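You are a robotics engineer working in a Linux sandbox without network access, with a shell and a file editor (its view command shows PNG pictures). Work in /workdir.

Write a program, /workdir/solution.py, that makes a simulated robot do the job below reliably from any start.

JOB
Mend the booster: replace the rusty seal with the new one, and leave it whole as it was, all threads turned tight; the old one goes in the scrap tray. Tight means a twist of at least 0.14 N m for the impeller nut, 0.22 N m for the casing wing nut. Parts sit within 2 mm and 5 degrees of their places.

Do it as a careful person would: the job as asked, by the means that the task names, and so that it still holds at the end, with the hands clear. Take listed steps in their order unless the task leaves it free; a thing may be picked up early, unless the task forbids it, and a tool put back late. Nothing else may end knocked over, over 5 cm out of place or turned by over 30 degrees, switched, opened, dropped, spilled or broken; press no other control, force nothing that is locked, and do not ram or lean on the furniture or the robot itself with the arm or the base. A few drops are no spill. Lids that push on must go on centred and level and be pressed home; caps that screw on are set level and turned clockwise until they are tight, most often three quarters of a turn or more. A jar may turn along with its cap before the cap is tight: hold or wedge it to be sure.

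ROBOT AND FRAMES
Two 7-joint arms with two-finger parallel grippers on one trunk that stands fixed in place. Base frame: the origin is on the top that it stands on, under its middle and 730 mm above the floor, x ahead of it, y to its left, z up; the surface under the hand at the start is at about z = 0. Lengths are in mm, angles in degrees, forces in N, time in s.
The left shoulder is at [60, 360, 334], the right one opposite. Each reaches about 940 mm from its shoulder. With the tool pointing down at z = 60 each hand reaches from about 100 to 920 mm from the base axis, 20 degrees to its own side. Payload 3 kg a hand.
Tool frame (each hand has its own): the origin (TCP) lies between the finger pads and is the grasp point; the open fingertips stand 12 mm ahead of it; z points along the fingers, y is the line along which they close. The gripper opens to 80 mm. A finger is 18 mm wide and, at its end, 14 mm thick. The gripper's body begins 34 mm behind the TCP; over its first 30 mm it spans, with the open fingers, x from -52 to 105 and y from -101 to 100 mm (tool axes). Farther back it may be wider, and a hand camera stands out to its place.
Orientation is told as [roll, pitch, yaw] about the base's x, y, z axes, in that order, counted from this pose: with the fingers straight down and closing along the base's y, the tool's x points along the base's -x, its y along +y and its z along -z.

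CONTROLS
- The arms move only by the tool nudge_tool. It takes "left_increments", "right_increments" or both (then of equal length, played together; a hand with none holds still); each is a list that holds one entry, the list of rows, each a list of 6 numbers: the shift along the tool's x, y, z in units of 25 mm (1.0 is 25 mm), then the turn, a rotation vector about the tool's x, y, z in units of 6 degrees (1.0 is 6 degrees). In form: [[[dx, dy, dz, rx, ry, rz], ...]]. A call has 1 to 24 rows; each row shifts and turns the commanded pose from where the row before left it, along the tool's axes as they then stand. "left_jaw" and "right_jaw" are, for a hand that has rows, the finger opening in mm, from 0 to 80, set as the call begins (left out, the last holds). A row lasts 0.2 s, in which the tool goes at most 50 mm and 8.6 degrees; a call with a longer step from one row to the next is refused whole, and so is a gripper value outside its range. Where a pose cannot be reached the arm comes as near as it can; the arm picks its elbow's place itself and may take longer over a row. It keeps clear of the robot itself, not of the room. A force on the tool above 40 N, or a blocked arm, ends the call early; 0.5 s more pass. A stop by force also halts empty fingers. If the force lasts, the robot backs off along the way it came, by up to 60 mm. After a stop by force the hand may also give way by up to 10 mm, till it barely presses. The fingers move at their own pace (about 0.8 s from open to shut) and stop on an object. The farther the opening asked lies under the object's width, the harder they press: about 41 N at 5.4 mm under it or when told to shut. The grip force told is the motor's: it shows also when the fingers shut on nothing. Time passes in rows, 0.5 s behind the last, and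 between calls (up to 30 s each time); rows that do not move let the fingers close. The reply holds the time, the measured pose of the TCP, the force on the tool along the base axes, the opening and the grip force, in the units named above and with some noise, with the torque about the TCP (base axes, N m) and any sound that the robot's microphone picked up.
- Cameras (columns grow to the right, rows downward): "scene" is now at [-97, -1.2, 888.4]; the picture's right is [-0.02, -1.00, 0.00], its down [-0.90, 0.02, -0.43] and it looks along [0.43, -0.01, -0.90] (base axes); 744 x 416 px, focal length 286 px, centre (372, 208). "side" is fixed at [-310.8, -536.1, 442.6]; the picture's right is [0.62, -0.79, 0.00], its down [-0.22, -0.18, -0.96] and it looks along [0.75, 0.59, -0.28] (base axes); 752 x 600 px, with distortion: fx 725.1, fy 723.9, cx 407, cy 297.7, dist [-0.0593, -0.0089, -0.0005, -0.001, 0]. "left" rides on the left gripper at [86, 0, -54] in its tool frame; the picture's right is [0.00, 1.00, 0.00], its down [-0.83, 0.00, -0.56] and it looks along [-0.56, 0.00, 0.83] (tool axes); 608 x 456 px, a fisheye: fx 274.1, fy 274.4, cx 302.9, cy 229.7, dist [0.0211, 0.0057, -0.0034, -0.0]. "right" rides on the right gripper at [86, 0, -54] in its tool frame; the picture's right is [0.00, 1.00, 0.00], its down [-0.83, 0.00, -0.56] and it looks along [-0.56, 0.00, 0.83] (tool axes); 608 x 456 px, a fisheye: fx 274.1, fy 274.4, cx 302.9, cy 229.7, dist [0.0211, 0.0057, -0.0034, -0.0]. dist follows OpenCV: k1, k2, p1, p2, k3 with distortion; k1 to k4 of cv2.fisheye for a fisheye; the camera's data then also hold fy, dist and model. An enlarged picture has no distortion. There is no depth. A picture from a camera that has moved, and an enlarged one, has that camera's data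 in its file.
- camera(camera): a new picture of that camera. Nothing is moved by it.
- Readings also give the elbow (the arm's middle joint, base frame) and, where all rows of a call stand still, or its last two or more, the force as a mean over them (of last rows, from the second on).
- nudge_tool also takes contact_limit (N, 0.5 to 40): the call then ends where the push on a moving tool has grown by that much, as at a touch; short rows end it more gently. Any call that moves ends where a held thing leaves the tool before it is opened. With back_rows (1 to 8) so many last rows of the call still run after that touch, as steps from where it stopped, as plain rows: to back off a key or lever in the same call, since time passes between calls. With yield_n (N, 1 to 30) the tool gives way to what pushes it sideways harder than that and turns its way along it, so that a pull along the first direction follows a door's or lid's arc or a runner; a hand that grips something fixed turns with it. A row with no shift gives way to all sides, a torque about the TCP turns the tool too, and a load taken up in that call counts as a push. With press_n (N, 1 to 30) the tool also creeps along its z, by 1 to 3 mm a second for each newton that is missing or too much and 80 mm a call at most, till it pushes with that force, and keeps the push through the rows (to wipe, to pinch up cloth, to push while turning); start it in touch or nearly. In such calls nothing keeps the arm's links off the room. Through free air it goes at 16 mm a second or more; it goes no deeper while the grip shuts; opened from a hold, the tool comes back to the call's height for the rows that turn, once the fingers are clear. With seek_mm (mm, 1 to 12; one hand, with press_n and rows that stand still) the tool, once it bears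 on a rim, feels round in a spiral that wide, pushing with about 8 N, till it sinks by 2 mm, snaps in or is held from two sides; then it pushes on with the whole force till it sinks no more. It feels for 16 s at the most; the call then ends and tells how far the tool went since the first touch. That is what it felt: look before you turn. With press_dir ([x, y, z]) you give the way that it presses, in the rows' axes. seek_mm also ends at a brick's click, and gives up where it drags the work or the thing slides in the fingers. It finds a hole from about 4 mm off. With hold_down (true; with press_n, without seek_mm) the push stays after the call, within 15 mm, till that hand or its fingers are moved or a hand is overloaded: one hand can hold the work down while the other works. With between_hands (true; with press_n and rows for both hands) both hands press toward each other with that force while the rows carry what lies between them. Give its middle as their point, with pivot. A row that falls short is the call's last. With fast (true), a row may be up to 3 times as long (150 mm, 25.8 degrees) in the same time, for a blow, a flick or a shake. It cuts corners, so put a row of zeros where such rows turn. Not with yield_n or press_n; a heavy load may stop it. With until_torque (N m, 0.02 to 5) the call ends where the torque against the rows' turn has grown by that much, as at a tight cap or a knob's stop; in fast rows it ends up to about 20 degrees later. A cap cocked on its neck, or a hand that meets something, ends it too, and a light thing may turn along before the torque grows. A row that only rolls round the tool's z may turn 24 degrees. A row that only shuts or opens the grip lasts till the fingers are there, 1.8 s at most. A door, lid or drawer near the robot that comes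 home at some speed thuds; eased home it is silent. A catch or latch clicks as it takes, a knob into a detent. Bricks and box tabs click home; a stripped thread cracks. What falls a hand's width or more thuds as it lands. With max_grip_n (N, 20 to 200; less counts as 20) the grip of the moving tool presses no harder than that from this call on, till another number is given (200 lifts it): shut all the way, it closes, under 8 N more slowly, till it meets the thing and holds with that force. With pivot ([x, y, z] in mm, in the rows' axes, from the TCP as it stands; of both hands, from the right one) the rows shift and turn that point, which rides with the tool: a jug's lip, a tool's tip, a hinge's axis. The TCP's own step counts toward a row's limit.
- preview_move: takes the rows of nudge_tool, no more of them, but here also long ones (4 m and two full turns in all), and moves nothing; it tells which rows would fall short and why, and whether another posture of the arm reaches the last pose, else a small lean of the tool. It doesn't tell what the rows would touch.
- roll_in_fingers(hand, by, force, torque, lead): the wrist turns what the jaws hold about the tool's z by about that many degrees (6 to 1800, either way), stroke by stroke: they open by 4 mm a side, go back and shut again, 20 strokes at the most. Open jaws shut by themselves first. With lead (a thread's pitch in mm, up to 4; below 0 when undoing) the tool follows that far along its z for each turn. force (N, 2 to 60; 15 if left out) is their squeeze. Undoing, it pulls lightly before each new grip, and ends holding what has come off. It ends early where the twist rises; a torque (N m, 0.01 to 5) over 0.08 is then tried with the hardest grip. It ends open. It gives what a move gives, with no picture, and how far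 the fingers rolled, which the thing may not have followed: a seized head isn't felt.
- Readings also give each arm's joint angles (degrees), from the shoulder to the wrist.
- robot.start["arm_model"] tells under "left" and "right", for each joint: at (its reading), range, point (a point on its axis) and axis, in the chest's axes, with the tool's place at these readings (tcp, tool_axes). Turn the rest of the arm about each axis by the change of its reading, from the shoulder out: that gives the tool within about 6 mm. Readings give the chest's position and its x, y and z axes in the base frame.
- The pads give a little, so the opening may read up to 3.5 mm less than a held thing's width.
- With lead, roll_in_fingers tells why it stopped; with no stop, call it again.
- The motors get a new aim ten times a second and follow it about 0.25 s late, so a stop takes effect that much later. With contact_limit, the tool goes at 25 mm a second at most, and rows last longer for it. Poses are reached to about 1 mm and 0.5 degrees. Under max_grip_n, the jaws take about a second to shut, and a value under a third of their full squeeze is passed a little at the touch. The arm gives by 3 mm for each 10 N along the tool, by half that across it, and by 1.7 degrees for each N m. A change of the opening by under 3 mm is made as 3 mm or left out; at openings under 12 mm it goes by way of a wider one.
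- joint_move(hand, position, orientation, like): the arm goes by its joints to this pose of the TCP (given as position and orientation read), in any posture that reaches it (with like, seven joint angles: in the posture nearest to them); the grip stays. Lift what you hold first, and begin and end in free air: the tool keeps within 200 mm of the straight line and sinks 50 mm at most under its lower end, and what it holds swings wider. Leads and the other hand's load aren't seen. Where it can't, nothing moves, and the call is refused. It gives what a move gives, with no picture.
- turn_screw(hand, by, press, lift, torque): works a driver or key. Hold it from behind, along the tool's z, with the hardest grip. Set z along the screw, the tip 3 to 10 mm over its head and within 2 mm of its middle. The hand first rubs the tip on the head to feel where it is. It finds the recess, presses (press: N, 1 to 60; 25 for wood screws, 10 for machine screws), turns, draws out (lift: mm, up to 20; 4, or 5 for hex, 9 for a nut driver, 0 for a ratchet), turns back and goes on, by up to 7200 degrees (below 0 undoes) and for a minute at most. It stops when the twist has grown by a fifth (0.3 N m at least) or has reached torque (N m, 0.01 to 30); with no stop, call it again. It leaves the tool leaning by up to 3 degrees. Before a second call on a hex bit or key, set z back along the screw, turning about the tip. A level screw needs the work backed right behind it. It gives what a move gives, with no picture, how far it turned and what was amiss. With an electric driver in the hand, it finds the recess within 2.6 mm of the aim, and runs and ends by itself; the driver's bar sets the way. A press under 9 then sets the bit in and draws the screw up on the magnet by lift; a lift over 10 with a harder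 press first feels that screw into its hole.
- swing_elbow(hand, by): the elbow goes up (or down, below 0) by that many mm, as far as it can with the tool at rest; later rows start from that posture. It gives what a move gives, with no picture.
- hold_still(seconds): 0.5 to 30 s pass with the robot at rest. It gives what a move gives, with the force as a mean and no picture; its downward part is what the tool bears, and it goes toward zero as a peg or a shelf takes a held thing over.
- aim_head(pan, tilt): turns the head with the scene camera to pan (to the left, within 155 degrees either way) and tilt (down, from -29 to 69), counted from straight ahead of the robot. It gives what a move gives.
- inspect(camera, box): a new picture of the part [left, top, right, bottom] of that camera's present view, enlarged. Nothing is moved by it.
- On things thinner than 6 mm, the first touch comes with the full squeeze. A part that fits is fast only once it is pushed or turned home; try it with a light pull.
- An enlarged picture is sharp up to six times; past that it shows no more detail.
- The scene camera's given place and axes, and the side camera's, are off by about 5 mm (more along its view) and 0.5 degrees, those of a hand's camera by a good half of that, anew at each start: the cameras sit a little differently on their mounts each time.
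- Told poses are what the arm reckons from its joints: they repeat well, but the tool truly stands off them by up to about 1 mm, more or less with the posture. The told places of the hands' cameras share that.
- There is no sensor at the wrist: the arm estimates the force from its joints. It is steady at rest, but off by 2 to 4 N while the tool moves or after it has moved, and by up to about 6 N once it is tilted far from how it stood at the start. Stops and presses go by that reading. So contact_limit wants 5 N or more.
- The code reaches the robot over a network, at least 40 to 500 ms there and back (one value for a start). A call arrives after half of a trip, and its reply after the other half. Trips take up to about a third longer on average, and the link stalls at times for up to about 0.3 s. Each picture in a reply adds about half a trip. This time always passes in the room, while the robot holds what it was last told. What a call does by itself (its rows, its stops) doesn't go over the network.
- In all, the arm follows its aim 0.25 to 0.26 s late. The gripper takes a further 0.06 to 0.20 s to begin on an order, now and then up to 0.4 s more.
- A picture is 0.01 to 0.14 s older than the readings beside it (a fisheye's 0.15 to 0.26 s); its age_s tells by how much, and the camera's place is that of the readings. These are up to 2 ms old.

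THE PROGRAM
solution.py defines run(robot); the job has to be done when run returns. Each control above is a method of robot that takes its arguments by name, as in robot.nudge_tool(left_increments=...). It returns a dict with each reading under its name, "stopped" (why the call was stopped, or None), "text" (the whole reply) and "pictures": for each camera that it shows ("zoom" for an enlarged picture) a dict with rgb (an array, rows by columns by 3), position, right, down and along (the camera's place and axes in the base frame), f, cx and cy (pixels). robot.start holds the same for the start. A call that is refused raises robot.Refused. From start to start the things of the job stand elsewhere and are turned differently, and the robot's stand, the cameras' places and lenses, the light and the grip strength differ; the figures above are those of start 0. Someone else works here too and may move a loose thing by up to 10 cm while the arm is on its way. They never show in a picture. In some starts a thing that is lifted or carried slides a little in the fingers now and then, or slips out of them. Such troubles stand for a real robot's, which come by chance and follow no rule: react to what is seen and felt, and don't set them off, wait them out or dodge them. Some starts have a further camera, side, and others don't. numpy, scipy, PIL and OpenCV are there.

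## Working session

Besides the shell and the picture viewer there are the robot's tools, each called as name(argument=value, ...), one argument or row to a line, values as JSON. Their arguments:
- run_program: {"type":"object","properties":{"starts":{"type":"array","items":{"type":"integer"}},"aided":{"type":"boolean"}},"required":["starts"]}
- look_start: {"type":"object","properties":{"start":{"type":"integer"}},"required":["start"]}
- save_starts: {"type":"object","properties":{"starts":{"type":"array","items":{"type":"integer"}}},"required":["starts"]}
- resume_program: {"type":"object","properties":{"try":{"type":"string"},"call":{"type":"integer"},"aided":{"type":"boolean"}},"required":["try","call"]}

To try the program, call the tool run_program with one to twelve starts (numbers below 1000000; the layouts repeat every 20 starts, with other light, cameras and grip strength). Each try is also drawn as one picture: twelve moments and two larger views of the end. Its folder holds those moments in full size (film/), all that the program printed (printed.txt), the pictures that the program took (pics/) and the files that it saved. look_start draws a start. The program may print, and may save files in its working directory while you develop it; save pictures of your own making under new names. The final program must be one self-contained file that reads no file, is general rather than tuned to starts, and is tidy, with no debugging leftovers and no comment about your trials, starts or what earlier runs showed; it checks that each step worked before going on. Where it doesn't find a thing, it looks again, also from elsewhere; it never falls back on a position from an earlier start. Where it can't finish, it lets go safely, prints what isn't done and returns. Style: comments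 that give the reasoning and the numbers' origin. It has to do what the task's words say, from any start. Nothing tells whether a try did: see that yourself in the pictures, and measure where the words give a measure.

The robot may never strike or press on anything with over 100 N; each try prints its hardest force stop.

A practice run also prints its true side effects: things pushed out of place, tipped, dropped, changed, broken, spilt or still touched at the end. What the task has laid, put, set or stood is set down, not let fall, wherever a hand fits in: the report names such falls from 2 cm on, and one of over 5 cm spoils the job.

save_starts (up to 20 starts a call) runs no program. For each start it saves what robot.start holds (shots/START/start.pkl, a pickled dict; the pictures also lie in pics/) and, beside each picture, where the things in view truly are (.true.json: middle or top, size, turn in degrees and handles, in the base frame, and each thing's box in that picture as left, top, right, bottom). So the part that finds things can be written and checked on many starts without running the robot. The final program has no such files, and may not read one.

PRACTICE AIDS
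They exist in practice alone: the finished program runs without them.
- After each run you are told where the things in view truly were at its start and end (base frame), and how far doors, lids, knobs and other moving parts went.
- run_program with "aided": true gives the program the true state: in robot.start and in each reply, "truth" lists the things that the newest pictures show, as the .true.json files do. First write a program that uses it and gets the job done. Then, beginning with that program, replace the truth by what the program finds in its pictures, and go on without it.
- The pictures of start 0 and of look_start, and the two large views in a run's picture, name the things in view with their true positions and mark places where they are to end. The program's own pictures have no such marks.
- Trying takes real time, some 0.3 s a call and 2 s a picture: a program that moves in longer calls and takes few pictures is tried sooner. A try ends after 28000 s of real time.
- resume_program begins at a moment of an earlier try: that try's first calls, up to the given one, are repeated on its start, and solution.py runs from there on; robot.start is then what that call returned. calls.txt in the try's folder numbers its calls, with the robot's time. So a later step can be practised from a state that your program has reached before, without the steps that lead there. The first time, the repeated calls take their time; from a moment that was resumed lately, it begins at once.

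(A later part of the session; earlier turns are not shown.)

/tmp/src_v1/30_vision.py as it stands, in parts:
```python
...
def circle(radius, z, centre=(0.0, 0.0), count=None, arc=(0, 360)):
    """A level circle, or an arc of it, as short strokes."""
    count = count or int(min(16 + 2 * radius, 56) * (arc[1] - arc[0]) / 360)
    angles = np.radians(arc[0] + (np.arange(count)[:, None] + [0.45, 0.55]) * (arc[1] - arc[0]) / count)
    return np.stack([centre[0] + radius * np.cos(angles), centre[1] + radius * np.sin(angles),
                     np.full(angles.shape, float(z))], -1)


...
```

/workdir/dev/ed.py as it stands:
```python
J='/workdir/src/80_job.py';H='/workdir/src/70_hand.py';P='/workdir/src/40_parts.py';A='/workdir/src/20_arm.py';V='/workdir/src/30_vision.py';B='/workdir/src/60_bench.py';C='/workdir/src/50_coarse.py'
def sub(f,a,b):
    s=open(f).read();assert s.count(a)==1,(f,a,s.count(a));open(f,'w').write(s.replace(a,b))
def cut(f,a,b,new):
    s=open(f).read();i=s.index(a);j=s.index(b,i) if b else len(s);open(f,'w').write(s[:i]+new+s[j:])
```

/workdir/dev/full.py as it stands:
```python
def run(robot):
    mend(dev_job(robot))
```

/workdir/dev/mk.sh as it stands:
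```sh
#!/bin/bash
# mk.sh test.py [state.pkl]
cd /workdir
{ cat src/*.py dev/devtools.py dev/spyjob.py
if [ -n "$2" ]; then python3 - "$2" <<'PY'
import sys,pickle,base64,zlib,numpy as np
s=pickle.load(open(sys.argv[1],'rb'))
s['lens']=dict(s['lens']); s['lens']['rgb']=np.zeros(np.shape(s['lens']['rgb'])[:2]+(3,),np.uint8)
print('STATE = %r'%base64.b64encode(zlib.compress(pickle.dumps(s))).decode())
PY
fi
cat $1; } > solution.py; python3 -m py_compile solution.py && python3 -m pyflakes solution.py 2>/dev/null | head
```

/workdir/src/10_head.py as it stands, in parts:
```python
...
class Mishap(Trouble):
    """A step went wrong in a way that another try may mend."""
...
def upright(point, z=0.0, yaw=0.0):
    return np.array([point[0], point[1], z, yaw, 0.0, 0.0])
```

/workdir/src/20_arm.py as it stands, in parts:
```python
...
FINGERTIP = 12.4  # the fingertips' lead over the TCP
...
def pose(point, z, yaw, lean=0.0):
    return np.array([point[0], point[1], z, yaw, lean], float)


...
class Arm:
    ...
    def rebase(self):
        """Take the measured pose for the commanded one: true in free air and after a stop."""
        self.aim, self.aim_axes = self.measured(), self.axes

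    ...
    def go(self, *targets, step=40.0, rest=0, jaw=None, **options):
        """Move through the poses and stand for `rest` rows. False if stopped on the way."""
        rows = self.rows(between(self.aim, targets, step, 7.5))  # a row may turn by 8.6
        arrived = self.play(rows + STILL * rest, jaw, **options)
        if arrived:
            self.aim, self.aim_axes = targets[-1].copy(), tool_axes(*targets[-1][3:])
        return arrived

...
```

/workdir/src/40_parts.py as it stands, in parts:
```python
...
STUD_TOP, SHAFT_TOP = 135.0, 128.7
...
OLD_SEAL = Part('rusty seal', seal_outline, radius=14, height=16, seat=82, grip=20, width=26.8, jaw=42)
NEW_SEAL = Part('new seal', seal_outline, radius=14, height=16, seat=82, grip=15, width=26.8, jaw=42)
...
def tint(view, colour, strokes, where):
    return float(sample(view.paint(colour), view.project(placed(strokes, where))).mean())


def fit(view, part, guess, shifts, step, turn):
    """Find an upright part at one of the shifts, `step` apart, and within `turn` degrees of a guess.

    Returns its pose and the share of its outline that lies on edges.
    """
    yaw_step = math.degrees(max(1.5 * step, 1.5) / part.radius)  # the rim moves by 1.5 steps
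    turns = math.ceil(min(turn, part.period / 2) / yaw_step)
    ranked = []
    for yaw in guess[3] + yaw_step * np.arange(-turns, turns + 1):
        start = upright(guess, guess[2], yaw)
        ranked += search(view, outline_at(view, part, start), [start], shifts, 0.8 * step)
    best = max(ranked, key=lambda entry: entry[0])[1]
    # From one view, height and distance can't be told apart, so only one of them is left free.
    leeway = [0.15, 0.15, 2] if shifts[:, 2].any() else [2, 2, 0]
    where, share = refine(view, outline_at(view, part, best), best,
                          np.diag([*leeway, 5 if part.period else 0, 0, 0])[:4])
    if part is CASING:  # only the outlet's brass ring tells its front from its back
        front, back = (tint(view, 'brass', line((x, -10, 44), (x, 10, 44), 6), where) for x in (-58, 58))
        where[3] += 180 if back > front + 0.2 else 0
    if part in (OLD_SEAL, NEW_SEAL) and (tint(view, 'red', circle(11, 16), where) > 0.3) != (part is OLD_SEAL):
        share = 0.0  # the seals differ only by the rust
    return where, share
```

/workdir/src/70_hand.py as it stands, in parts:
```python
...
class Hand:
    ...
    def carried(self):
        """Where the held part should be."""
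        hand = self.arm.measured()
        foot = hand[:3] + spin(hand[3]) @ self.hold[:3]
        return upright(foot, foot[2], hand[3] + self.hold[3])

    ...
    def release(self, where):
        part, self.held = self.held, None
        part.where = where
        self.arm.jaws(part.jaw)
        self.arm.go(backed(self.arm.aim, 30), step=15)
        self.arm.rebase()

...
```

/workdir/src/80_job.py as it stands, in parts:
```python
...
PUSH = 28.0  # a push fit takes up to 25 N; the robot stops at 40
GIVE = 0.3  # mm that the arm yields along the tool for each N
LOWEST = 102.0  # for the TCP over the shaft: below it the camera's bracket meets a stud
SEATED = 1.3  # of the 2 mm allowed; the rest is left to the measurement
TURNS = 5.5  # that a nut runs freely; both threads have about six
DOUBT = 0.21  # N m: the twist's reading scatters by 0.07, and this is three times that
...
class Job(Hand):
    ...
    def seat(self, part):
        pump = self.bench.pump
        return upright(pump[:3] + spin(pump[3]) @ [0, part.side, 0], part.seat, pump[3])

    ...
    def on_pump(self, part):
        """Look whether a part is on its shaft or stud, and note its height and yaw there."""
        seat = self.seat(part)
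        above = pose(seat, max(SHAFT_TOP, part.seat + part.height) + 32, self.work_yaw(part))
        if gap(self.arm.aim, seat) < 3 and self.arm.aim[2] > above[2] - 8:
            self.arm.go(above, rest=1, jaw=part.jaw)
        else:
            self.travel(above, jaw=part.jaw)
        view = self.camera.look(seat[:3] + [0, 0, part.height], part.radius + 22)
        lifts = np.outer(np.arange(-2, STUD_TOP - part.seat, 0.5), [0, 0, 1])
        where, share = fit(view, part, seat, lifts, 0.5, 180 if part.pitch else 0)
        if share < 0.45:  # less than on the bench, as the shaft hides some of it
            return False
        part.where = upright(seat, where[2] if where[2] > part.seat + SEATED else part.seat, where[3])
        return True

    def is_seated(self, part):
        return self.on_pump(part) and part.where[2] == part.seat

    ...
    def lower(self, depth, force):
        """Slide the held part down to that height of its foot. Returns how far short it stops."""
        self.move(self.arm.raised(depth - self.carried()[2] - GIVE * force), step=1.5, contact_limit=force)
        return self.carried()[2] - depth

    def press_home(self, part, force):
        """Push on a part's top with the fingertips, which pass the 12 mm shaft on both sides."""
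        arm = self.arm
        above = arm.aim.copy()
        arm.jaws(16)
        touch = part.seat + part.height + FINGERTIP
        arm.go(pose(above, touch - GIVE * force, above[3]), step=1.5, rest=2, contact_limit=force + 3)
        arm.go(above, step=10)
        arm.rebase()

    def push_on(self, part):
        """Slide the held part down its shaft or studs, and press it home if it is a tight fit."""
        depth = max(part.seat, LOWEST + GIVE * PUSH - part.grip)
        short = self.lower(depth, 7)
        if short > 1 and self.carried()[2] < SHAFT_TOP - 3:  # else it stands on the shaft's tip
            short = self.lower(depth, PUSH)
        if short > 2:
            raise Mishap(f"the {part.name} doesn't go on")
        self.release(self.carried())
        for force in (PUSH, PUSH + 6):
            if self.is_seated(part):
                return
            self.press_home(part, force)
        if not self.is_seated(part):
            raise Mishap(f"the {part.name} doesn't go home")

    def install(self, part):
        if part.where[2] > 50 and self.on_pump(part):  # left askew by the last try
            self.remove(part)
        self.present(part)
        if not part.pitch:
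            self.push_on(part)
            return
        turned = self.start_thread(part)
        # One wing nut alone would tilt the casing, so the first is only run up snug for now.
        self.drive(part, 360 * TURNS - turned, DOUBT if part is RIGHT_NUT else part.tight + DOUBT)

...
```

View /tmp/m1.png

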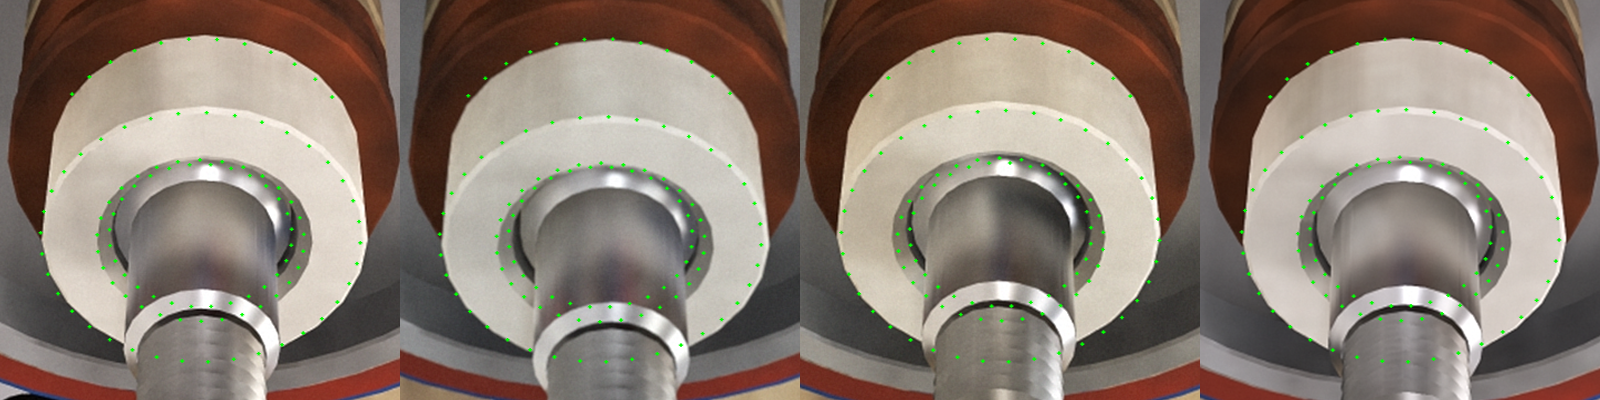

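```bash
cd /workdir && python3 - <<'EOF'
import sys; sys.path.insert(0,'/workdir/dev')
from ed import *
sub(P,'''    if part in (OLD_SEAL, NEW_SEAL) and (tint(view, 'red', circle(11, 16), where) > 0.3) != (part is OLD_SEAL):
        share = 0.0  # the seals differ only by the rust
''','''    if part in (OLD_SEAL, NEW_SEAL):  # they differ only by the rust, whose colour is between red and brass
        rusty = sum(tint(view, colour, circle(11, 16), where) for colour in ('red', 'brass')) > 0.4
        share *= rusty == (part is OLD_SEAL)
''')
sub(J,"SEATED = 1.3  # of the 2 mm allowed; the rest is left to the measurement\n","")
sub(J,"        part.where = upright(seat, where[2] if where[2] > part.seat + SEATED else part.seat, where[3])",
"        # The picture tells heights to about a millimetre; the finer check is by touch.\n        part.where = upright(seat, where[2] if where[2] > part.seat + 2.5 else part.seat, where[3])")
cut(J,"    def press_home(self","    def install",'''    def press_home(self, part, force):
        """Push on a part's top with the fingertips. Returns how far over its seat it then stands."""
        arm = self.arm
        above = pose(self.seat(part), *arm.aim[2:4])
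        arm.go(above, rest=2, jaw=16)  # the shaft is 12 thick
        touch = part.seat + part.height + FINGERTIP
        arm.go(pose(above, touch - GIVE * force, above[3]), step=1.5, rest=2, contact_limit=force + 3)
        short = arm.position[2] - touch
        arm.go(above, step=10)
        arm.rebase()
        return short

    def push_on(self, part):
        """Slide the held part down its shaft or studs, and press it home if it is a tight fit."""
        depth = max(part.seat, LOWEST + GIVE * PUSH - part.grip)
        short = self.lower(depth, 7)
        if short > 1 and self.carried()[2] < SHAFT_TOP - 3:  # else it stands on the shaft's tip
            short = self.lower(depth, PUSH)
        if short > 2:
            raise Mishap(f"the {part.name} doesn't go on")
        short = self.carried()[2] - part.seat
        self.release(self.carried())
        for force in (PUSH, PUSH + 6):
            if short > 0.9:
                short = self.press_home(part, force)
        if short > 1.5 or not self.is_seated(part):  # of the 2 mm allowed, 0.5 is left to the measurement
            raise Mishap(f"the {part.name} doesn't go home")

''')
EOF
dev/mk.sh dev/full.py
```

```text
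(no output)
```

run_program(
  starts=[21,42,63,84,109,133,155,178],
  aided=true,
)

```text
start 21: the program ran to its end; ended at 544 s after 291 calls; force stops 0; side effects: sp old seal was dropped, not set down; picture: runs/025_start21/film.png
truly, at the start (base frame, mm): new seal middle [380.0, -133.0, 8.0], turned 30.0 degrees; closed pump impeller middle [305.0, -10.0, 113.0], turned -90.0 degrees; blue booster casing middle [293.0, -10.0, 116.0], turned -90.0 degrees; impeller nut middle [305.0, -10.0, 125.0], turned -90.0 degrees; casing wing nut middle [305.0, 48.0, 137.0], turned -90.0 degrees; casing wing nut middle [305.0, -68.0, 137.0], turned -90.0 degrees; scrap tray top [285.0, -210.0, 4.0], turned -90.0 degrees; booster pump leaflet middle [581.0, 29.0, 133.0], turned -96.0 degrees; scrap tray middle [285.0, -210.0, 13.0], turned -90.0 degrees; yellow pole coil middle [314.0, -614.0, 20.0], turned 0.0 degrees; cream cooling fan middle [425.0, -635.0, 10.0], turned -90.0 degrees; red pole coil middle [246.0, -614.0, 20.0], turned -5.0 degrees
truly, at the end (base frame, mm): new seal middle [380.0, -133.0, 8.0], turned 30.0 degrees; white seal spacer middle [391.0, -404.0, 5.0], turned -139.0 degrees; closed pump impeller middle [165.0, -45.0, 6.0], turned -20.0 degrees; blue booster casing middle [534.0, -310.0, 34.0], turned -30.0 degrees; impeller nut middle [450.0, -390.0, 7.0], turned -110.0 degrees; casing wing nut middle [420.0, -256.0, 10.0], turned -147.0 degrees; casing wing nut middle [404.0, -330.0, 10.0], turned -149.0 degrees; rusty seal middle [296.0, -212.0, 12.0], turned -101.0 degrees; scrap tray top [285.0, -210.0, 4.0], turned -90.0 degrees; scrap tray middle [285.0, -210.0, 13.0], turned -90.0 degrees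; booster pump leaflet middle [581.0, 29.0, 133.0], turned -96.0 degrees
Stopped: the hand has no room at the scrap tray. Not done: scrap the rusty seal, put on the new seal, put on the spacer, put on the impeller, put on the impeller nut, put on the casing, put on the right wing nut, put on the left wing nut, tighten the right wing nut, tighten the left wing nut

start 42: the program ran to its end; ended at 1328 s after 711 calls; force stops 0; side effects: none; picture: runs/025_start42/film.png
truly, at the start (base frame, mm): new seal middle [169.0, 206.0, 8.0], turned 99.0 degrees; blue booster casing middle [293.0, 40.0, 116.0], turned -90.0 degrees; impeller nut middle [305.0, 40.0, 125.0], turned -90.0 degrees; casing wing nut middle [305.0, 98.0, 137.0], turned -90.0 degrees; casing wing nut middle [305.0, -18.0, 137.0], turned -90.0 degrees; scrap tray top [285.0, -160.0, 4.0], turned -90.0 degrees; booster pump leaflet middle [586.0, -82.0, 133.0], turned -85.0 degrees; scrap tray middle [285.0, -160.0, 13.0], turned -90.0 degrees
truly, at the end (base frame, mm): new seal middle [305.0, 40.0, 90.0], turned 68.0 degrees; closed pump impeller middle [305.0, 40.0, 113.0], turned -93.0 degrees; blue booster casing middle [294.0, 40.0, 116.0], turned -90.0 degrees; impeller nut middle [305.0, 40.0, 125.0], turned 90.0 degrees; casing wing nut middle [305.0, 98.0, 137.0], turned 62.0 degrees; casing wing nut middle [305.0, -18.0, 137.0], turned -32.0 degrees; rusty seal middle [284.0, -159.0, 12.0], turned -45.0 degrees; scrap tray top [285.0, -160.0, 4.0], turned -90.0 degrees; booster pump leaflet middle [586.0, -82.0, 133.0], turned -85.0 degrees; scrap tray middle [285.0, -160.0, 13.0], turned -90.0 degrees
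The booster is mended.

start 63: the program ran to its end; ended at 540 s after 298 calls; force stops 0; side effects: sp old seal was dropped, not set down; picture: runs/025_start63/film.png
truly, at the start (base frame, mm): new seal middle [279.0, 171.0, 8.0], turned 50.0 degrees; blue booster casing middle [243.0, -10.0, 116.0], turned -90.0 degrees; impeller nut middle [255.0, -10.0, 125.0], turned -90.0 degrees; casing wing nut middle [255.0, 48.0, 137.0], turned -90.0 degrees; casing wing nut middle [255.0, -68.0, 137.0], turned -90.0 degrees; scrap tray top [235.0, -210.0, 4.0], turned -90.0 degrees; booster pump leaflet middle [495.0, 82.0, 133.0], turned -110.0 degrees
truly, at the end (base frame, mm): new seal middle [279.0, 171.0, 8.0], turned 50.0 degrees; white seal spacer middle [600.0, -285.0, 5.0], turned -120.0 degrees; closed pump impeller middle [525.0, -315.0, 6.0], turned 180.0 degrees; blue booster casing middle [383.0, -385.0, 34.0], turned -30.0 degrees; impeller nut middle [495.0, -241.0, 7.0], turned -90.0 degrees; casing wing nut middle [420.0, -256.0, 10.0], turned -148.0 degrees; casing wing nut middle [375.0, -194.0, 10.0], turned -108.0 degrees; rusty seal middle [237.0, -200.0, 12.0], turned -90.0 degrees; scrap tray top [235.0, -210.0, 4.0], turned -90.0 degrees; scrap tray middle [235.0, -210.0, 13.0], turned -90.0 degrees
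Stopped: the hand has no room at the scrap tray. Not done: scrap the rusty seal, put on the new seal, put on the spacer, put on the impeller, put on the impeller nut, put on the casing, put on the right wing nut, put on the left wing nut, tighten the right wing nut, tighten the left wing nut

start 84: the program ran to its end; ended at 660 s after 727 calls; force stops 0; side effects: none; picture: runs/025_start84/film.png
truly, at the start (base frame, mm): new seal middle [143.0, 265.0, 8.0], turned 28.0 degrees; blue booster casing middle [294.0, 40.0, 116.0], turned -90.0 degrees; casing wing nut middle [305.0, 98.0, 137.0], turned -90.0 degrees; casing wing nut middle [305.0, -18.0, 137.0], turned -90.0 degrees; scrap tray top [285.0, -160.0, 4.0], turned -90.0 degrees; booster pump leaflet middle [545.0, 5.0, 133.0], turned -95.0 degrees; scrap tray middle [285.0, -160.0, 13.0], turned -90.0 degrees
truly, at the end (base frame, mm): new seal middle [143.0, 265.0, 8.0], turned 28.0 degrees; white seal spacer middle [181.0, 0.0, 5.0], turned -140.0 degrees; closed pump impeller middle [541.0, -345.0, 6.0], turned -160.0 degrees; blue booster casing middle [381.0, -412.0, 34.0], turned -51.0 degrees; impeller nut middle [211.0, -60.0, 7.0], turned -90.0 degrees; casing wing nut middle [405.0, -254.0, 10.0], turned -148.0 degrees; casing wing nut middle [465.0, -300.0, 10.0], turned -78.0 degrees; rusty seal middle [286.0, -158.0, 12.0], turned -151.0 degrees; scrap tray top [285.0, -160.0, 4.0], turned -90.0 degrees; booster pump leaflet middle [545.0, 5.0, 133.0], turned -95.0 degrees; scrap tray middle [285.0, -160.0, 13.0], turned -90.0 degrees
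Stopped: the hand has no room to take the new seal. Not done: put on the new seal, put on the spacer, put on the impeller, put on the impeller nut, put on the casing, put on the right wing nut, put on the left wing nut, tighten the right wing nut, tighten the left wing nut

start 109: the program ran to its end; ended at 600 s after 305 calls; force stops 0; side effects: none; picture: runs/025_start109/film.png
truly, at the start (base frame, mm): new seal middle [253.0, 170.0, 8.0], turned -162.0 degrees; blue booster casing middle [243.0, 40.0, 116.0], turned -90.0 degrees; casing wing nut middle [255.0, 98.0, 137.0], turned -90.0 degrees; casing wing nut middle [255.0, -18.0, 137.0], turned -90.0 degrees; scrap tray top [253.0, -102.0, 4.0], turned 93.0 degrees; booster pump leaflet middle [546.0, -22.0, 133.0], turned -89.0 degrees
truly, at the end (base frame, mm): new seal middle [253.0, 170.0, 8.0], turned -162.0 degrees; white seal spacer middle [180.0, 180.0, 5.0], turned -20.0 degrees; closed pump impeller middle [361.0, 180.0, 6.0], turned -160.0 degrees; blue booster casing middle [396.0, -353.0, 34.0], turned -50.0 degrees; impeller nut middle [556.0, -376.0, 7.0], turned 170.0 degrees; casing wing nut middle [374.0, -226.0, 10.0], turned -178.0 degrees; casing wing nut middle [375.0, -135.0, 10.0], turned 179.0 degrees; rusty seal middle [249.0, -104.0, 12.0], turned -90.0 degrees; scrap tray top [253.0, -102.0, 4.0], turned 93.0 degrees; scrap tray middle [253.0, -102.0, 13.0], turned 93.0 degrees; booster pump leaflet middle [546.0, -22.0, 133.0], turned -89.0 degrees
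Stopped: the hand has no room at the scrap tray. Not done: scrap the rusty seal, put on the new seal, put on the spacer, put on the impeller, put on the impeller nut, put on the casing, put on the right wing nut, put on the left wing nut, tighten the right wing nut, tighten the left wing nut

start 133: the program ran to its end; ended at 1292 s after 774 calls; force stops 0; side effects: none; picture: runs/025_start133/film.png
truly, at the start (base frame, mm): new seal middle [240.0, 118.0, 8.0], turned -117.0 degrees; closed pump impeller middle [255.0, -10.0, 113.0], turned -90.0 degrees; blue booster casing middle [243.0, -10.0, 116.0], turned -90.0 degrees; impeller nut middle [255.0, -10.0, 125.0], turned -90.0 degrees; casing wing nut middle [255.0, 48.0, 137.0], turned -90.0 degrees; casing wing nut middle [255.0, -68.0, 137.0], turned -90.0 degrees; scrap tray top [279.0, -159.0, 4.0], turned 53.0 degrees; booster pump leaflet middle [528.0, -110.0, 133.0], turned -91.0 degrees; scrap tray middle [279.0, -159.0, 13.0], turned 53.0 degrees
truly, at the end (base frame, mm): new seal middle [255.0, -10.0, 90.0], turned 157.0 degrees; closed pump impeller middle [255.0, -10.0, 113.0], turned -91.0 degrees; blue booster casing middle [243.0, -10.0, 116.0], turned -90.0 degrees; impeller nut middle [255.0, -10.0, 125.0], turned 101.0 degrees; casing wing nut middle [255.0, 48.0, 137.0], turned 19.0 degrees; casing wing nut middle [255.0, -68.0, 137.0], turned 47.0 degrees; rusty seal middle [279.0, -157.0, 12.0], turned -75.0 degrees; scrap tray top [279.0, -159.0, 4.0], turned 53.0 degrees; scrap tray middle [279.0, -159.0, 13.0], turned 53.0 degrees; booster pump leaflet middle [528.0, -110.0, 133.0], turned -91.0 degrees
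Trying again: the casing has slid in the fingers.
The booster is mended.

start 155: the program ran to its end; ended at 895 s after 548 calls; force stops 0; side effects: none; picture: runs/025_start155/film.png
truly, at the start (base frame, mm): new seal middle [82.0, 62.0, 8.0], turned 88.0 degrees; blue booster casing middle [293.0, 40.0, 116.0], turned -90.0 degrees; impeller nut middle [305.0, 40.0, 125.0], turned -90.0 degrees; casing wing nut middle [305.0, 98.0, 137.0], turned -90.0 degrees; casing wing nut middle [305.0, -18.0, 137.0], turned -90.0 degrees; scrap tray top [271.0, -99.0, 4.0], turned -144.0 degrees; booster pump leaflet middle [488.0, 70.0, 133.0], turned -92.0 degrees
truly, at the end (base frame, mm): new seal middle [305.0, 40.0, 90.0], turned -9.0 degrees; closed pump impeller middle [305.0, 40.0, 113.0], turned -90.0 degrees; blue booster casing middle [385.0, -386.0, 34.0], turned -30.0 degrees; impeller nut middle [195.0, -31.0, 7.0], turned -110.0 degrees; casing wing nut middle [419.0, -255.0, 10.0], turned -121.0 degrees; casing wing nut middle [494.0, -270.0, 10.0], turned -160.0 degrees; rusty seal middle [273.0, -94.0, 12.0], turned -90.0 degrees; scrap tray top [271.0, -99.0, 4.0], turned -144.0 degrees; scrap tray middle [271.0, -99.0, 13.0], turned -144.0 degrees; booster pump leaflet middle [488.0, 70.0, 133.0], turned -92.0 degrees
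Trying again: the new seal doesn't go on.
Trying again: the new seal doesn't go on.
Stopped: the hand has no room to take the impeller nut. Not done: put on the impeller nut, put on the casing, put on the right wing nut, put on the left wing nut, tighten the right wing nut, tighten the left wing nut

start 178: the program ran to its end; ended at 578 s after 316 calls; force stops 0; side effects: none; picture: runs/025_start178/film.png
truly, at the start (base frame, mm): new seal middle [103.0, 55.0, 8.0], turned 4.0 degrees; blue booster casing middle [243.0, -10.0, 116.0], turned -90.0 degrees; impeller nut middle [255.0, -10.0, 125.0], turned -90.0 degrees; casing wing nut middle [255.0, 48.0, 137.0], turned -90.0 degrees; casing wing nut middle [255.0, -68.0, 137.0], turned -90.0 degrees; scrap tray top [235.0, -210.0, 4.0], turned -90.0 degrees; booster pump leaflet middle [538.0, -27.0, 133.0], turned -82.0 degrees
truly, at the end (base frame, mm): 
Stopped: the hand has no room at the scrap tray. Not done: scrap the rusty seal, put on the new seal, put on the spacer, put on the impeller, put on the impeller nut, put on the casing, put on the right wing nut, put on the left wing nut, tighten the right wing nut, tighten the left wing nut
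```

```bash
cd /workdir && ls && wc -l src/*.py && cat src/10_head.py src/20_arm.py
```

```text
__pycache__
dev
pics
runs
shots
solution.py
src
start0
   52 src/10_head.py
  169 src/20_arm.py
  272 src/30_vision.py
  133 src/40_parts.py
   31 src/50_coarse.py
   88 src/60_bench.py
  264 src/70_hand.py
  325 src/80_job.py
 1334 total
"""Replace the rusty shaft seal of the booster pump.

The leaflet shows the stack on the upright motor: seal, spacer, impeller and impeller nut on the
shaft, and the casing over them, held by two wing nuts. The pump is fixed to the bench, so the right
arm does all the work and the left one keeps out of its way.

Lengths are in mm, angles in degrees, forces in N and torques in N m, in the base frame unless said
otherwise. A hand's pose is [x, y, z, yaw, lean]. A thing's `where` is [x, y, z, yaw, tilt about x,
tilt about y], taken at the middle of its foot. The parts' sizes were measured in enlarged pictures.
"""
import math
from dataclasses import dataclass
from typing import Callable

import cv2
import numpy as np
from scipy.optimize import least_squares
from scipy.spatial.transform import Rotation


class Trouble(Exception):
    """A step can't be finished."""


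class Mishap(Trouble):
    """A step went wrong in a way that another try may mend."""


def spin(degrees):
    """Rotation about the vertical."""
    c, s = math.cos(math.radians(degrees)), math.sin(math.radians(degrees))
    return np.array([[c, -s, 0.0], [s, c, 0.0], [0.0, 0.0, 1.0]])


def wrap(degrees, period=360.0):
    """The equivalent angle that lies nearest to zero."""
    return (degrees + period / 2) % period - period / 2


def gap(a, b):
    """Distance seen from above."""
    return math.hypot(a[0] - b[0], a[1] - b[1])


def bearing(origin, point):
    return math.degrees(math.atan2(point[1] - origin[1], point[0] - origin[0]))


def upright(point, z=0.0, yaw=0.0):
    return np.array([point[0], point[1], z, yaw, 0.0, 0.0])


# ------------------------------------------------------------------ the arms

DOWN = np.diag([-1.0, 1.0, -1.0])  # tool axes at roll = pitch = yaw = 0
FINGERTIP = 12.4  # the fingertips' lead over the TCP
TRAVEL = 215.0  # TCP height at which the casing, 62 below it, passes 18 over the studs
STILL = [[0.0] * 6]  # a row that doesn't move


def tool_axes(yaw, lean=0.0):
    """Tool axes as columns. A positive lean moves the wrist toward the camera's side."""
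    return spin(yaw) @ DOWN @ Rotation.from_euler('y', -lean, degrees=True).as_matrix()


def pose(point, z, yaw, lean=0.0):
    return np.array([point[0], point[1], z, yaw, lean], float)


def backed(target, distance):
    """The pose drawn back along its own fingers."""
    return target - np.append(tool_axes(*target[3:])[:, 2] * distance, [0, 0])


def aloft(target):
    """The pose drawn back to the travelling height."""
    return backed(target, max(TRAVEL - target[2], 0) / math.cos(math.radians(target[4])))


def between(start, targets, step, turn):
    """Poses from `start` through the targets, at most `step` mm and `turn` degrees apart."""
    poses = []
    for target in targets:
        change = target - start
        count = math.ceil(max(np.linalg.norm(change[:3]) / step, np.linalg.norm(change[3:]) / turn))
        poses += [start + change * (i + 1) / count for i in range(count)]
        start = target
    return poses or [start]


class Arm:
    """One arm. Rows are relative to a commanded pose that can't be read, so it is tracked in `aim`."""

    def __init__(self, robot, side):
        self.robot, self.side = robot, side
        self.shoulder = np.array(robot.start['arm_model'][side]['point'][0][:2])
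        self.aim = np.zeros(5)
        self.read(robot.start)
        self.rebase()

    def read(self, reply):
        self.position = np.array(reply[self.side + '_position'], float)
        angles = reply[self.side + '_orientation']
        self.axes = Rotation.from_euler('xyz', angles, degrees=True).as_matrix() @ DOWN
        self.force = np.array(reply[self.side + '_ft_force'], float)
        self.twist = reply[self.side + '_moment'][2]
        self.opening = reply[self.side + '_opening']
        self.elbow = np.array(reply[self.side + '_elbow'], float)
        self.joints = reply[self.side + '_joint angles']
        self.stop = reply['stopped'] or ''

    def measured(self):
        closing = self.axes[:, 1]
        yaw = math.degrees(math.atan2(-closing[0], closing[1]))
        yaw = self.aim[3] + wrap(yaw - self.aim[3])  # yaw counts on past 180, as the wrist does
        return np.array([*self.position, yaw, -math.degrees(math.asin(self.axes[2, 0]))])

    def rebase(self):
        """Take the measured pose for the commanded one: true in free air and after a stop."""
        self.aim, self.aim_axes = self.measured(), self.axes

    def middle_yaw(self, point):
        """The hand's yaw over a point when the last joint is mid-range; it has 164 either way."""
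        return bearing(self.shoulder, point) + 45

    def rows(self, poses):
        rows, axes, place = [], self.aim_axes, self.aim[:3]
        for there in poses:
            turned = tool_axes(*there[3:])
            turn = Rotation.from_matrix(axes.T @ turned).as_rotvec(degrees=True)
            rows.append([*(axes.T @ (there[:3] - place) / 25), *(turn / 6)])
            axes, place = turned, there[:3]
        return np.array(rows).tolist()

    def play(self, rows, jaw=None, **options):
        """Send rows, 24 to a call. False if they were cut short."""
        if jaw is not None:
            options[self.side + '_jaw'] = float(np.clip(jaw, 0, 80))
        for i in range(0, len(rows), 24):
            options[self.side + '_increments'] = [rows[i:i + 24]]
            reply = self.robot.nudge_tool(**options)
            self.read(reply)
            if 'out of reach' in reply['text'] and not self.stop:
                self.stop = 'out of reach'
            if "on the row's line" in self.stop:  # a touch; it is only ever sought straight ahead
                ahead = self.aim_axes @ rows[i][:3] / np.linalg.norm(rows[i][:3])
                self.aim[:3] += ahead * (ahead @ (self.position - self.aim[:3]))
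            elif self.stop:
                self.rebase()
            if self.stop:
                return False
        return True

    def go(self, *targets, step=40.0, rest=0, jaw=None, **options):
        """Move through the poses and stand for `rest` rows. False if stopped on the way."""
        rows = self.rows(between(self.aim, targets, step, 7.5))  # a row may turn by 8.6
        arrived = self.play(rows + STILL * rest, jaw, **options)
        if arrived:
            self.aim, self.aim_axes = targets[-1].copy(), tool_axes(*targets[-1][3:])
        return arrived

    def twirl(self, *moves, jaw=None, lead_in=(), **options):
        """Moves (rows, turn, rise) along the fingers' own axis, about which a row may turn by 24."""
        rows = [[0.0, 0.0, -rise / count / 25, 0.0, 0.0, -turn / count / 6]
                for count, turn, rise in moves for _ in range(count)]
        arrived = self.play([*lead_in, *np.array(rows).tolist()], jaw, **options)
        if arrived:
            _, turn, rise = np.sum(moves, axis=0)
            self.aim = self.aim + [*(-rise * self.aim_axes[:, 2]), turn, 0]
            self.aim_axes = self.aim_axes @ spin(-turn)
        return arrived

    def settle(self, target):
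        """Go to a near pose in free air and take out the tracking's drift."""
        for _ in range(3):
            if not self.go(target, step=10, rest=1):
                return False
            self.trim(0.7)
            if np.abs(self.position - target[:3]).max() < 0.4:
                break
        return True

    def trim(self, gain):
        """In free air, put a share of the miss down to drift; the rest is the arm's scatter of 0.3 mm."""
        self.aim[:3] += gain * (self.position - self.aim[:3])

    def raised(self, rise):
        return self.aim + [0, 0, rise, 0, 0]

    def jaws(self, opening):
        self.play(STILL, opening)

    def raise_elbow(self):
        """Turning strokes work the elbow sideways, and the forearm would sweep where it isn't expected."""
        aside = (spin(-bearing(self.shoulder, self.position))[:2, :2] @ (self.elbow[:2] - self.shoulder))[1]
        if abs(aside) > 50:
            self.read(self.robot.swing_elbow(hand=self.side, by=200))

    def untwist(self):
        """With the upper arm upright, joints 1 and 3 can wind against each other unseen."""
        self.raise_elbow()
        turn = Rotation.from_matrix(tool_axes(*self.aim[3:]) @ DOWN).as_euler('xyz', degrees=True)
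        for _ in range(3):
            if abs(self.joints[2]) < 45:
                return
            like = np.array(self.joints) + np.clip(self.joints[2], -50, 50) * np.array([1, 0, -1, 0, 0, 0, 0])
            try:
                self.read(self.robot.joint_move(hand=self.side, position=self.aim[:3].tolist(),
                                                orientation=turn.tolist(), like=like.tolist()))
            except self.robot.Refused:
                return  # a wound posture still works; it only leaves less range
            self.rebase()

    def can_reach(self, *targets):
        """The robot's own verdict on a way; it knows its joints, its trunk and the other arm."""
        poses = between(self.aim, targets, 10, 3)
        poses = [poses[round(i)] for i in np.linspace(len(poses) - 1, 0, 24, endpoint=False)[::-1]]
        reply = self.robot.preview_move(**{self.side + '_increments': [self.rows(poses)]})
        return 'every row is in reach' in reply['text']
```

```bash
cd /workdir && cat src/70_hand.py
```

```text
# ------------------------------------------------------------------ finding and handling

SEEN = 0.55  # share of an outline on edges from which a part counts as found
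MARGIN = 6.0  # between the hand and anything that it isn't meant to touch


class Hand:
    """Finds, takes and sets down parts with the right arm.

    `hold` is the held part's foot from the TCP, in level axes that turn with the hand, then the
    part's yaw less the hand's, and the lean at which the part hangs upright.
    """

    def __init__(self, robot):
        self.robot = robot
        self.arm = Arm(robot, 'right')
        self.camera = HandCamera(robot, self.arm)
        self.bench = Bench(self.arm.shoulder)
        self.held = self.hold = None

    # -- moving

    def move(self, *targets, **options):
        """As Arm.go, with an eye on the held part: without it the fingers shut further."""
        arrived, part = self.arm.go(*targets, **options), self.held
        if part and self.arm.opening < part.width - 3:
            self.held, part.where = None, upright(self.arm.position)
            raise Mishap(f'the {part.name} slipped out of the fingers')
        return arrived

    def rise(self):
        if self.arm.aim[2] < TRAVEL - 5 and not self.move(aloft(self.arm.aim)):
            raise Mishap(f'the arm was stopped as it rose ({self.arm.stop})')

    def travel(self, target, jaw=None):
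        arm = self.arm
        self.rise()
        arm.untwist()
        way = self.way(aloft(target), hand_boxes(max(arm.opening, jaw or 0), self.held), self.bench.cloud())
        if way is None:
            raise Mishap('the hand finds no free way')
        if not self.move(*way, target, rest=1, jaw=jaw):
            raise Mishap(f'the arm was stopped on its way ({arm.stop})')
        arm.trim(0.6)

    def way(self, target, boxes, cloud):
        """Up, across and down along the fingers; by way of the pump, or higher, if need be."""
        start, end = aloft(self.arm.aim), aloft(target)
        over_pump = pose(self.bench.pump, TRAVEL, (start[3] + end[3]) / 2)
        higher = [pose(there, 300, *there[3:]) for there in (start, end)]  # over the leaflet
        least = min(0, self.bench.clearance([start], boxes, cloud) - 1)
        for detour in ([], [over_pump], higher):
            way = [start, *detour, end, target]
            if self.bench.clearance(between(start, way, 20, 12), boxes, cloud) > least and self.arm.can_reach(*way):
                return way
        return None

    def choose(self, targets, opening, load=None, ignore=None, margin=MARGIN):
        """The first of the poses that the hand can get to without touching anything, or None."""
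        boxes, cloud = hand_boxes(opening, load), self.bench.cloud(ignore)
        for target in targets:
            if self.bench.clearance([target], boxes, cloud) >= margin and self.way(target, boxes, cloud):
                return target
        return None

    def yaws(self, point, phase=0.0, period=15.0, best=None):
        """The hand's yaws over a point that equal `phase`; first those near `best`, or easy for the wrist."""
        middle = self.arm.middle_yaw(point)
        yaws = middle + wrap(phase - middle, period) + np.arange(-360, 361, period)
        best = middle if best is None else best
        return sorted(yaws[abs(yaws - middle) <= 150], key=lambda yaw: abs(yaw - best))

    def hover(self, point):
        """Go where the camera sees a point of the bench, as nearly over it as can be."""
        places = [point[:2] + (self.bench.pump[:2] - point[:2]) * share for share in (0, 0.25, 0.5, 0.75, 1)]
        # The camera looks back under the hand, so it should be on the side away from the pump.
        outward = bearing(point, self.bench.pump)
        targets = (pose(place, TRAVEL, yaw) for place in places
                   for yaw in sorted(self.yaws(place, period=30), key=lambda yaw: abs(wrap(yaw - outward)))[:6])
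        target = self.choose(targets, self.arm.opening, self.held)
        if target is None:
            raise Trouble('there is no free place to look from')
        self.travel(target)

    # -- finding

    def sight(self, part, guess, reach, turn):
        """Look closely for a part near a guess, from where the hand is. Returns its pose or None."""
        view = self.camera.look(guess[:3] + [0, 0, part.height / 2], part.radius + reach + 10)
        where, share = fit(view, part, guess, grid(reach, 0.5), 0.5, turn)
        return where if share >= SEEN else None

    def scan(self, part, middle):
        """Look for a part within 110 of a place. That picture is coarse, so each likeness is checked."""
        self.hover(middle)
        view = self.camera.look(middle[:3], part.radius + 120)
        shifts = grid(110, 1.8)
        known = [other.where for other in PARTS if other is not part and other.where is not None]
        for _ in range(3):
            for where in known:
                shifts = shifts[np.linalg.norm(middle[:2] + shifts[:, :2] - where[:2], axis=1) > 18]
            likeness, share = fit(view, part, middle, shifts, 1.8, 180)
            where = self.sight(part, likeness, 5, 15) if share > SEEN else None
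            if where is not None:
                return where
            known = [likeness]
        return None

    def find(self, part):
        """Look where the part was last seen, and then ever farther round that place."""
        last = part.where
        self.hover(last)
        where = self.sight(part, upright(last, 0, last[3]), 15, 30)
        for offset in sorted(grid(345, 115), key=np.linalg.norm):
            middle = upright(last[:3] + offset, 0, last[3])
            if where is None and 50 < middle[0] < 700 and abs(middle[1]) < 500:  # on the bench
                where = self.scan(part, middle)
        if where is None:
            raise Trouble(f"the {part.name} isn't to be seen standing anywhere")
        part.where = where

    def find_tray(self):
        """Look where the tray was, and then round that place."""
        last = self.bench.tray
        for offset in sorted(grid(150, 100), key=np.linalg.norm):
            self.hover(last[:3] + offset)
            score, where = spot_tray(self.camera.look(last[:3] + offset, 190), last[:3] + offset, 130)
            if score > 0.5:
                self.bench.tray = where
                return
        raise Trouble("the scrap tray isn't to be seen")

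    # -- taking

    def grips(self, part):
        """Poses for taking a part off the bench: upright ones first, then ever more leaning."""
        where = part.where
        for lean in (0, 10, 18, 25, 30):
            dip = 9.5 * math.sin(math.radians(lean))  # of the fingertips' corner
            # Taken as it was set down, a round part goes back turned as it was.
            for yaw in self.yaws(where, where[3], part.period or 15, None if part.home is None else part.home[3]):
                yield pose(where, where[2] + part.grip + dip, yaw, lean)

    def grasp(self, part, target):
        """Come down round a part whose place is known, and shut. True if it is in the fingers."""
        arm = self.arm
        if not (arm.settle(backed(target, min(part.height, 25) + FINGERTIP + 3 - min(part.grip, 15)))
                and arm.go(target, step=3, contact_limit=8)):
            return False
        arm.jaws(0)
        if abs(arm.opening - part.width) > 2:
            arm.jaws(part.jaw)
            return False
        hand = arm.measured()
        offset = spin(-hand[3]) @ (part.where[:3] - hand[:3])
        self.hold = np.array([offset[0], 0.0, offset[2], part.where[3] - hand[3], hand[4]])
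        self.held, part.where = part, None
        return True

    def take(self, part):
        """Take a part off the bench, with the hand upright.

        From a cramped place it is first fetched out with a leaning hand. It may be moved at any
        time, so the hand looks again on its way down.
        """
        for _ in range(7):
            self.find(part)
            target = self.choose(self.grips(part), part.jaw, ignore=part)
            if target is None:
                raise Trouble(f'the hand has no room to take the {part.name}')
            if target[4]:
                self.reserve(part)
            else:
                part.home = target
            self.travel(backed(target, 50), jaw=part.jaw)
            where = self.sight(part, part.where, 4, 10)
            if where is None:
                continue
            target[:2], target[3] = where[:2], target[3] + wrap(where[3] - part.where[3], 180)
            part.where = where
            if self.grasp(part, target):
                if not target[4]:
                    return
                self.park()
        raise Trouble(f"the {part.name} couldn't be taken")

    # -- holding

    def carried(self):
        """Where the held part should be."""
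        hand = self.arm.measured()
        foot = hand[:3] + spin(hand[3]) @ self.hold[:3]
        return upright(foot, foot[2], hand[3] + self.hold[3])

    def bring(self, where, yaw):
        """The hand's pose that puts the held part's foot at `where`."""
        return np.array([*(where[:3] - spin(yaw) @ self.hold[:3]), yaw, self.hold[4]])

    def slide(self):
        """How far the held part's outline lies from where it should, in mm across the camera's view."""
        part, expected = self.held, self.carried()
        view = self.camera.look(expected[:3] + [0, 0, part.grip * 0.6], part.radius + 12)
        ahead, closing, up = spin(self.arm.aim[3]).T
        # Between the pads it can shift, swing about their line, and turn about its own axis.
        swing = np.array([*np.cross(closing, -part.grip * up) * math.radians(1), 0, *closing[:2]])
        strokes = outline_at(view, part, expected)
        starts = [expected + swing * tilt + [0, 0, 0, turn, 0, 0] for tilt in (-8, 0, 8)
                  for turn in (range(-30, 31, 6) if part.side else (0,))]
        best = search(view, strokes, starts, grid(5, 0.5) @ [ahead, up, up], 0.4)[0][1]
        freedom = [[*ahead, 0, 0, 0], [*closing * 0.5, 0, 0, 0], [*up, 0, 0, 0], swing * 3,
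                   [0, 0, 0, 3 if part.period else 0, 0, 0]]
        where, share = refine(view, strokes, best, freedom)
        expected[3] = where[3]
        found, due = (view.project(placed(strokes, there).mean(1)) for there in (where, expected))
        return where, share, np.sqrt(((found - due) ** 2).sum(1).mean()) / view.scale(where[:3])

    # -- setting down

    def set_down(self, where, yaw):
        """Lower the held part till it stands at `where`, let go, and draw back."""
        target = self.bring(where, yaw)
        self.travel(backed(target, 25))
        if self.move(target + [0, 0, 6, 0, 0], step=3, contact_limit=8):
            self.move(target - [0, 0, 4, 0, 0], step=1, contact_limit=6)
        foot = self.carried()
        self.release(upright(foot, where[2], foot[3]))

    def release(self, where):
        part, self.held = self.held, None
        part.where = where
        self.arm.jaws(part.jaw)
        self.arm.go(backed(self.arm.aim, 30), step=15)
        self.arm.rebase()

    def is_bare(self, spot, radius):
        """True if nothing over 4 mm wide lies there; the cracks between the planks are narrower."""
        view = self.camera.look(spot, radius + 10)
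        x, y = np.meshgrid(*[np.arange(-radius, radius, 1.5)] * 2)
        wood = sample(view.paint('wood'), view.project(spot + np.dstack([x, y, 0 * x])))
        other = (wood < 0.5) & (np.hypot(x, y) < radius)
        return cv2.erode(other.astype(np.uint8), np.ones((3, 3), np.uint8)).sum() < 6

    def reserve(self, part):
        """Find a part a home: bare wood where the upright hand has room to spare."""
        refused = []
        for spot in self.bench.free_spots(part):
            if any(gap(spot, other) < 40 for other in refused):
                continue
            targets = (pose(spot, part.grip, yaw) for yaw in self.yaws(spot, period=20)[:9])
            home = self.choose(targets, part.jaw, load=part, ignore=part, margin=15)
            if home is None:
                continue
            self.hover(spot)
            if self.is_bare(spot, part.radius + 15):
                part.home = home
                return
            refused.append(spot)
        raise Trouble(f'there is no free place for the {part.name}')

    def park(self):
        home = self.held.home
        self.set_down(upright(home), home[3])
```

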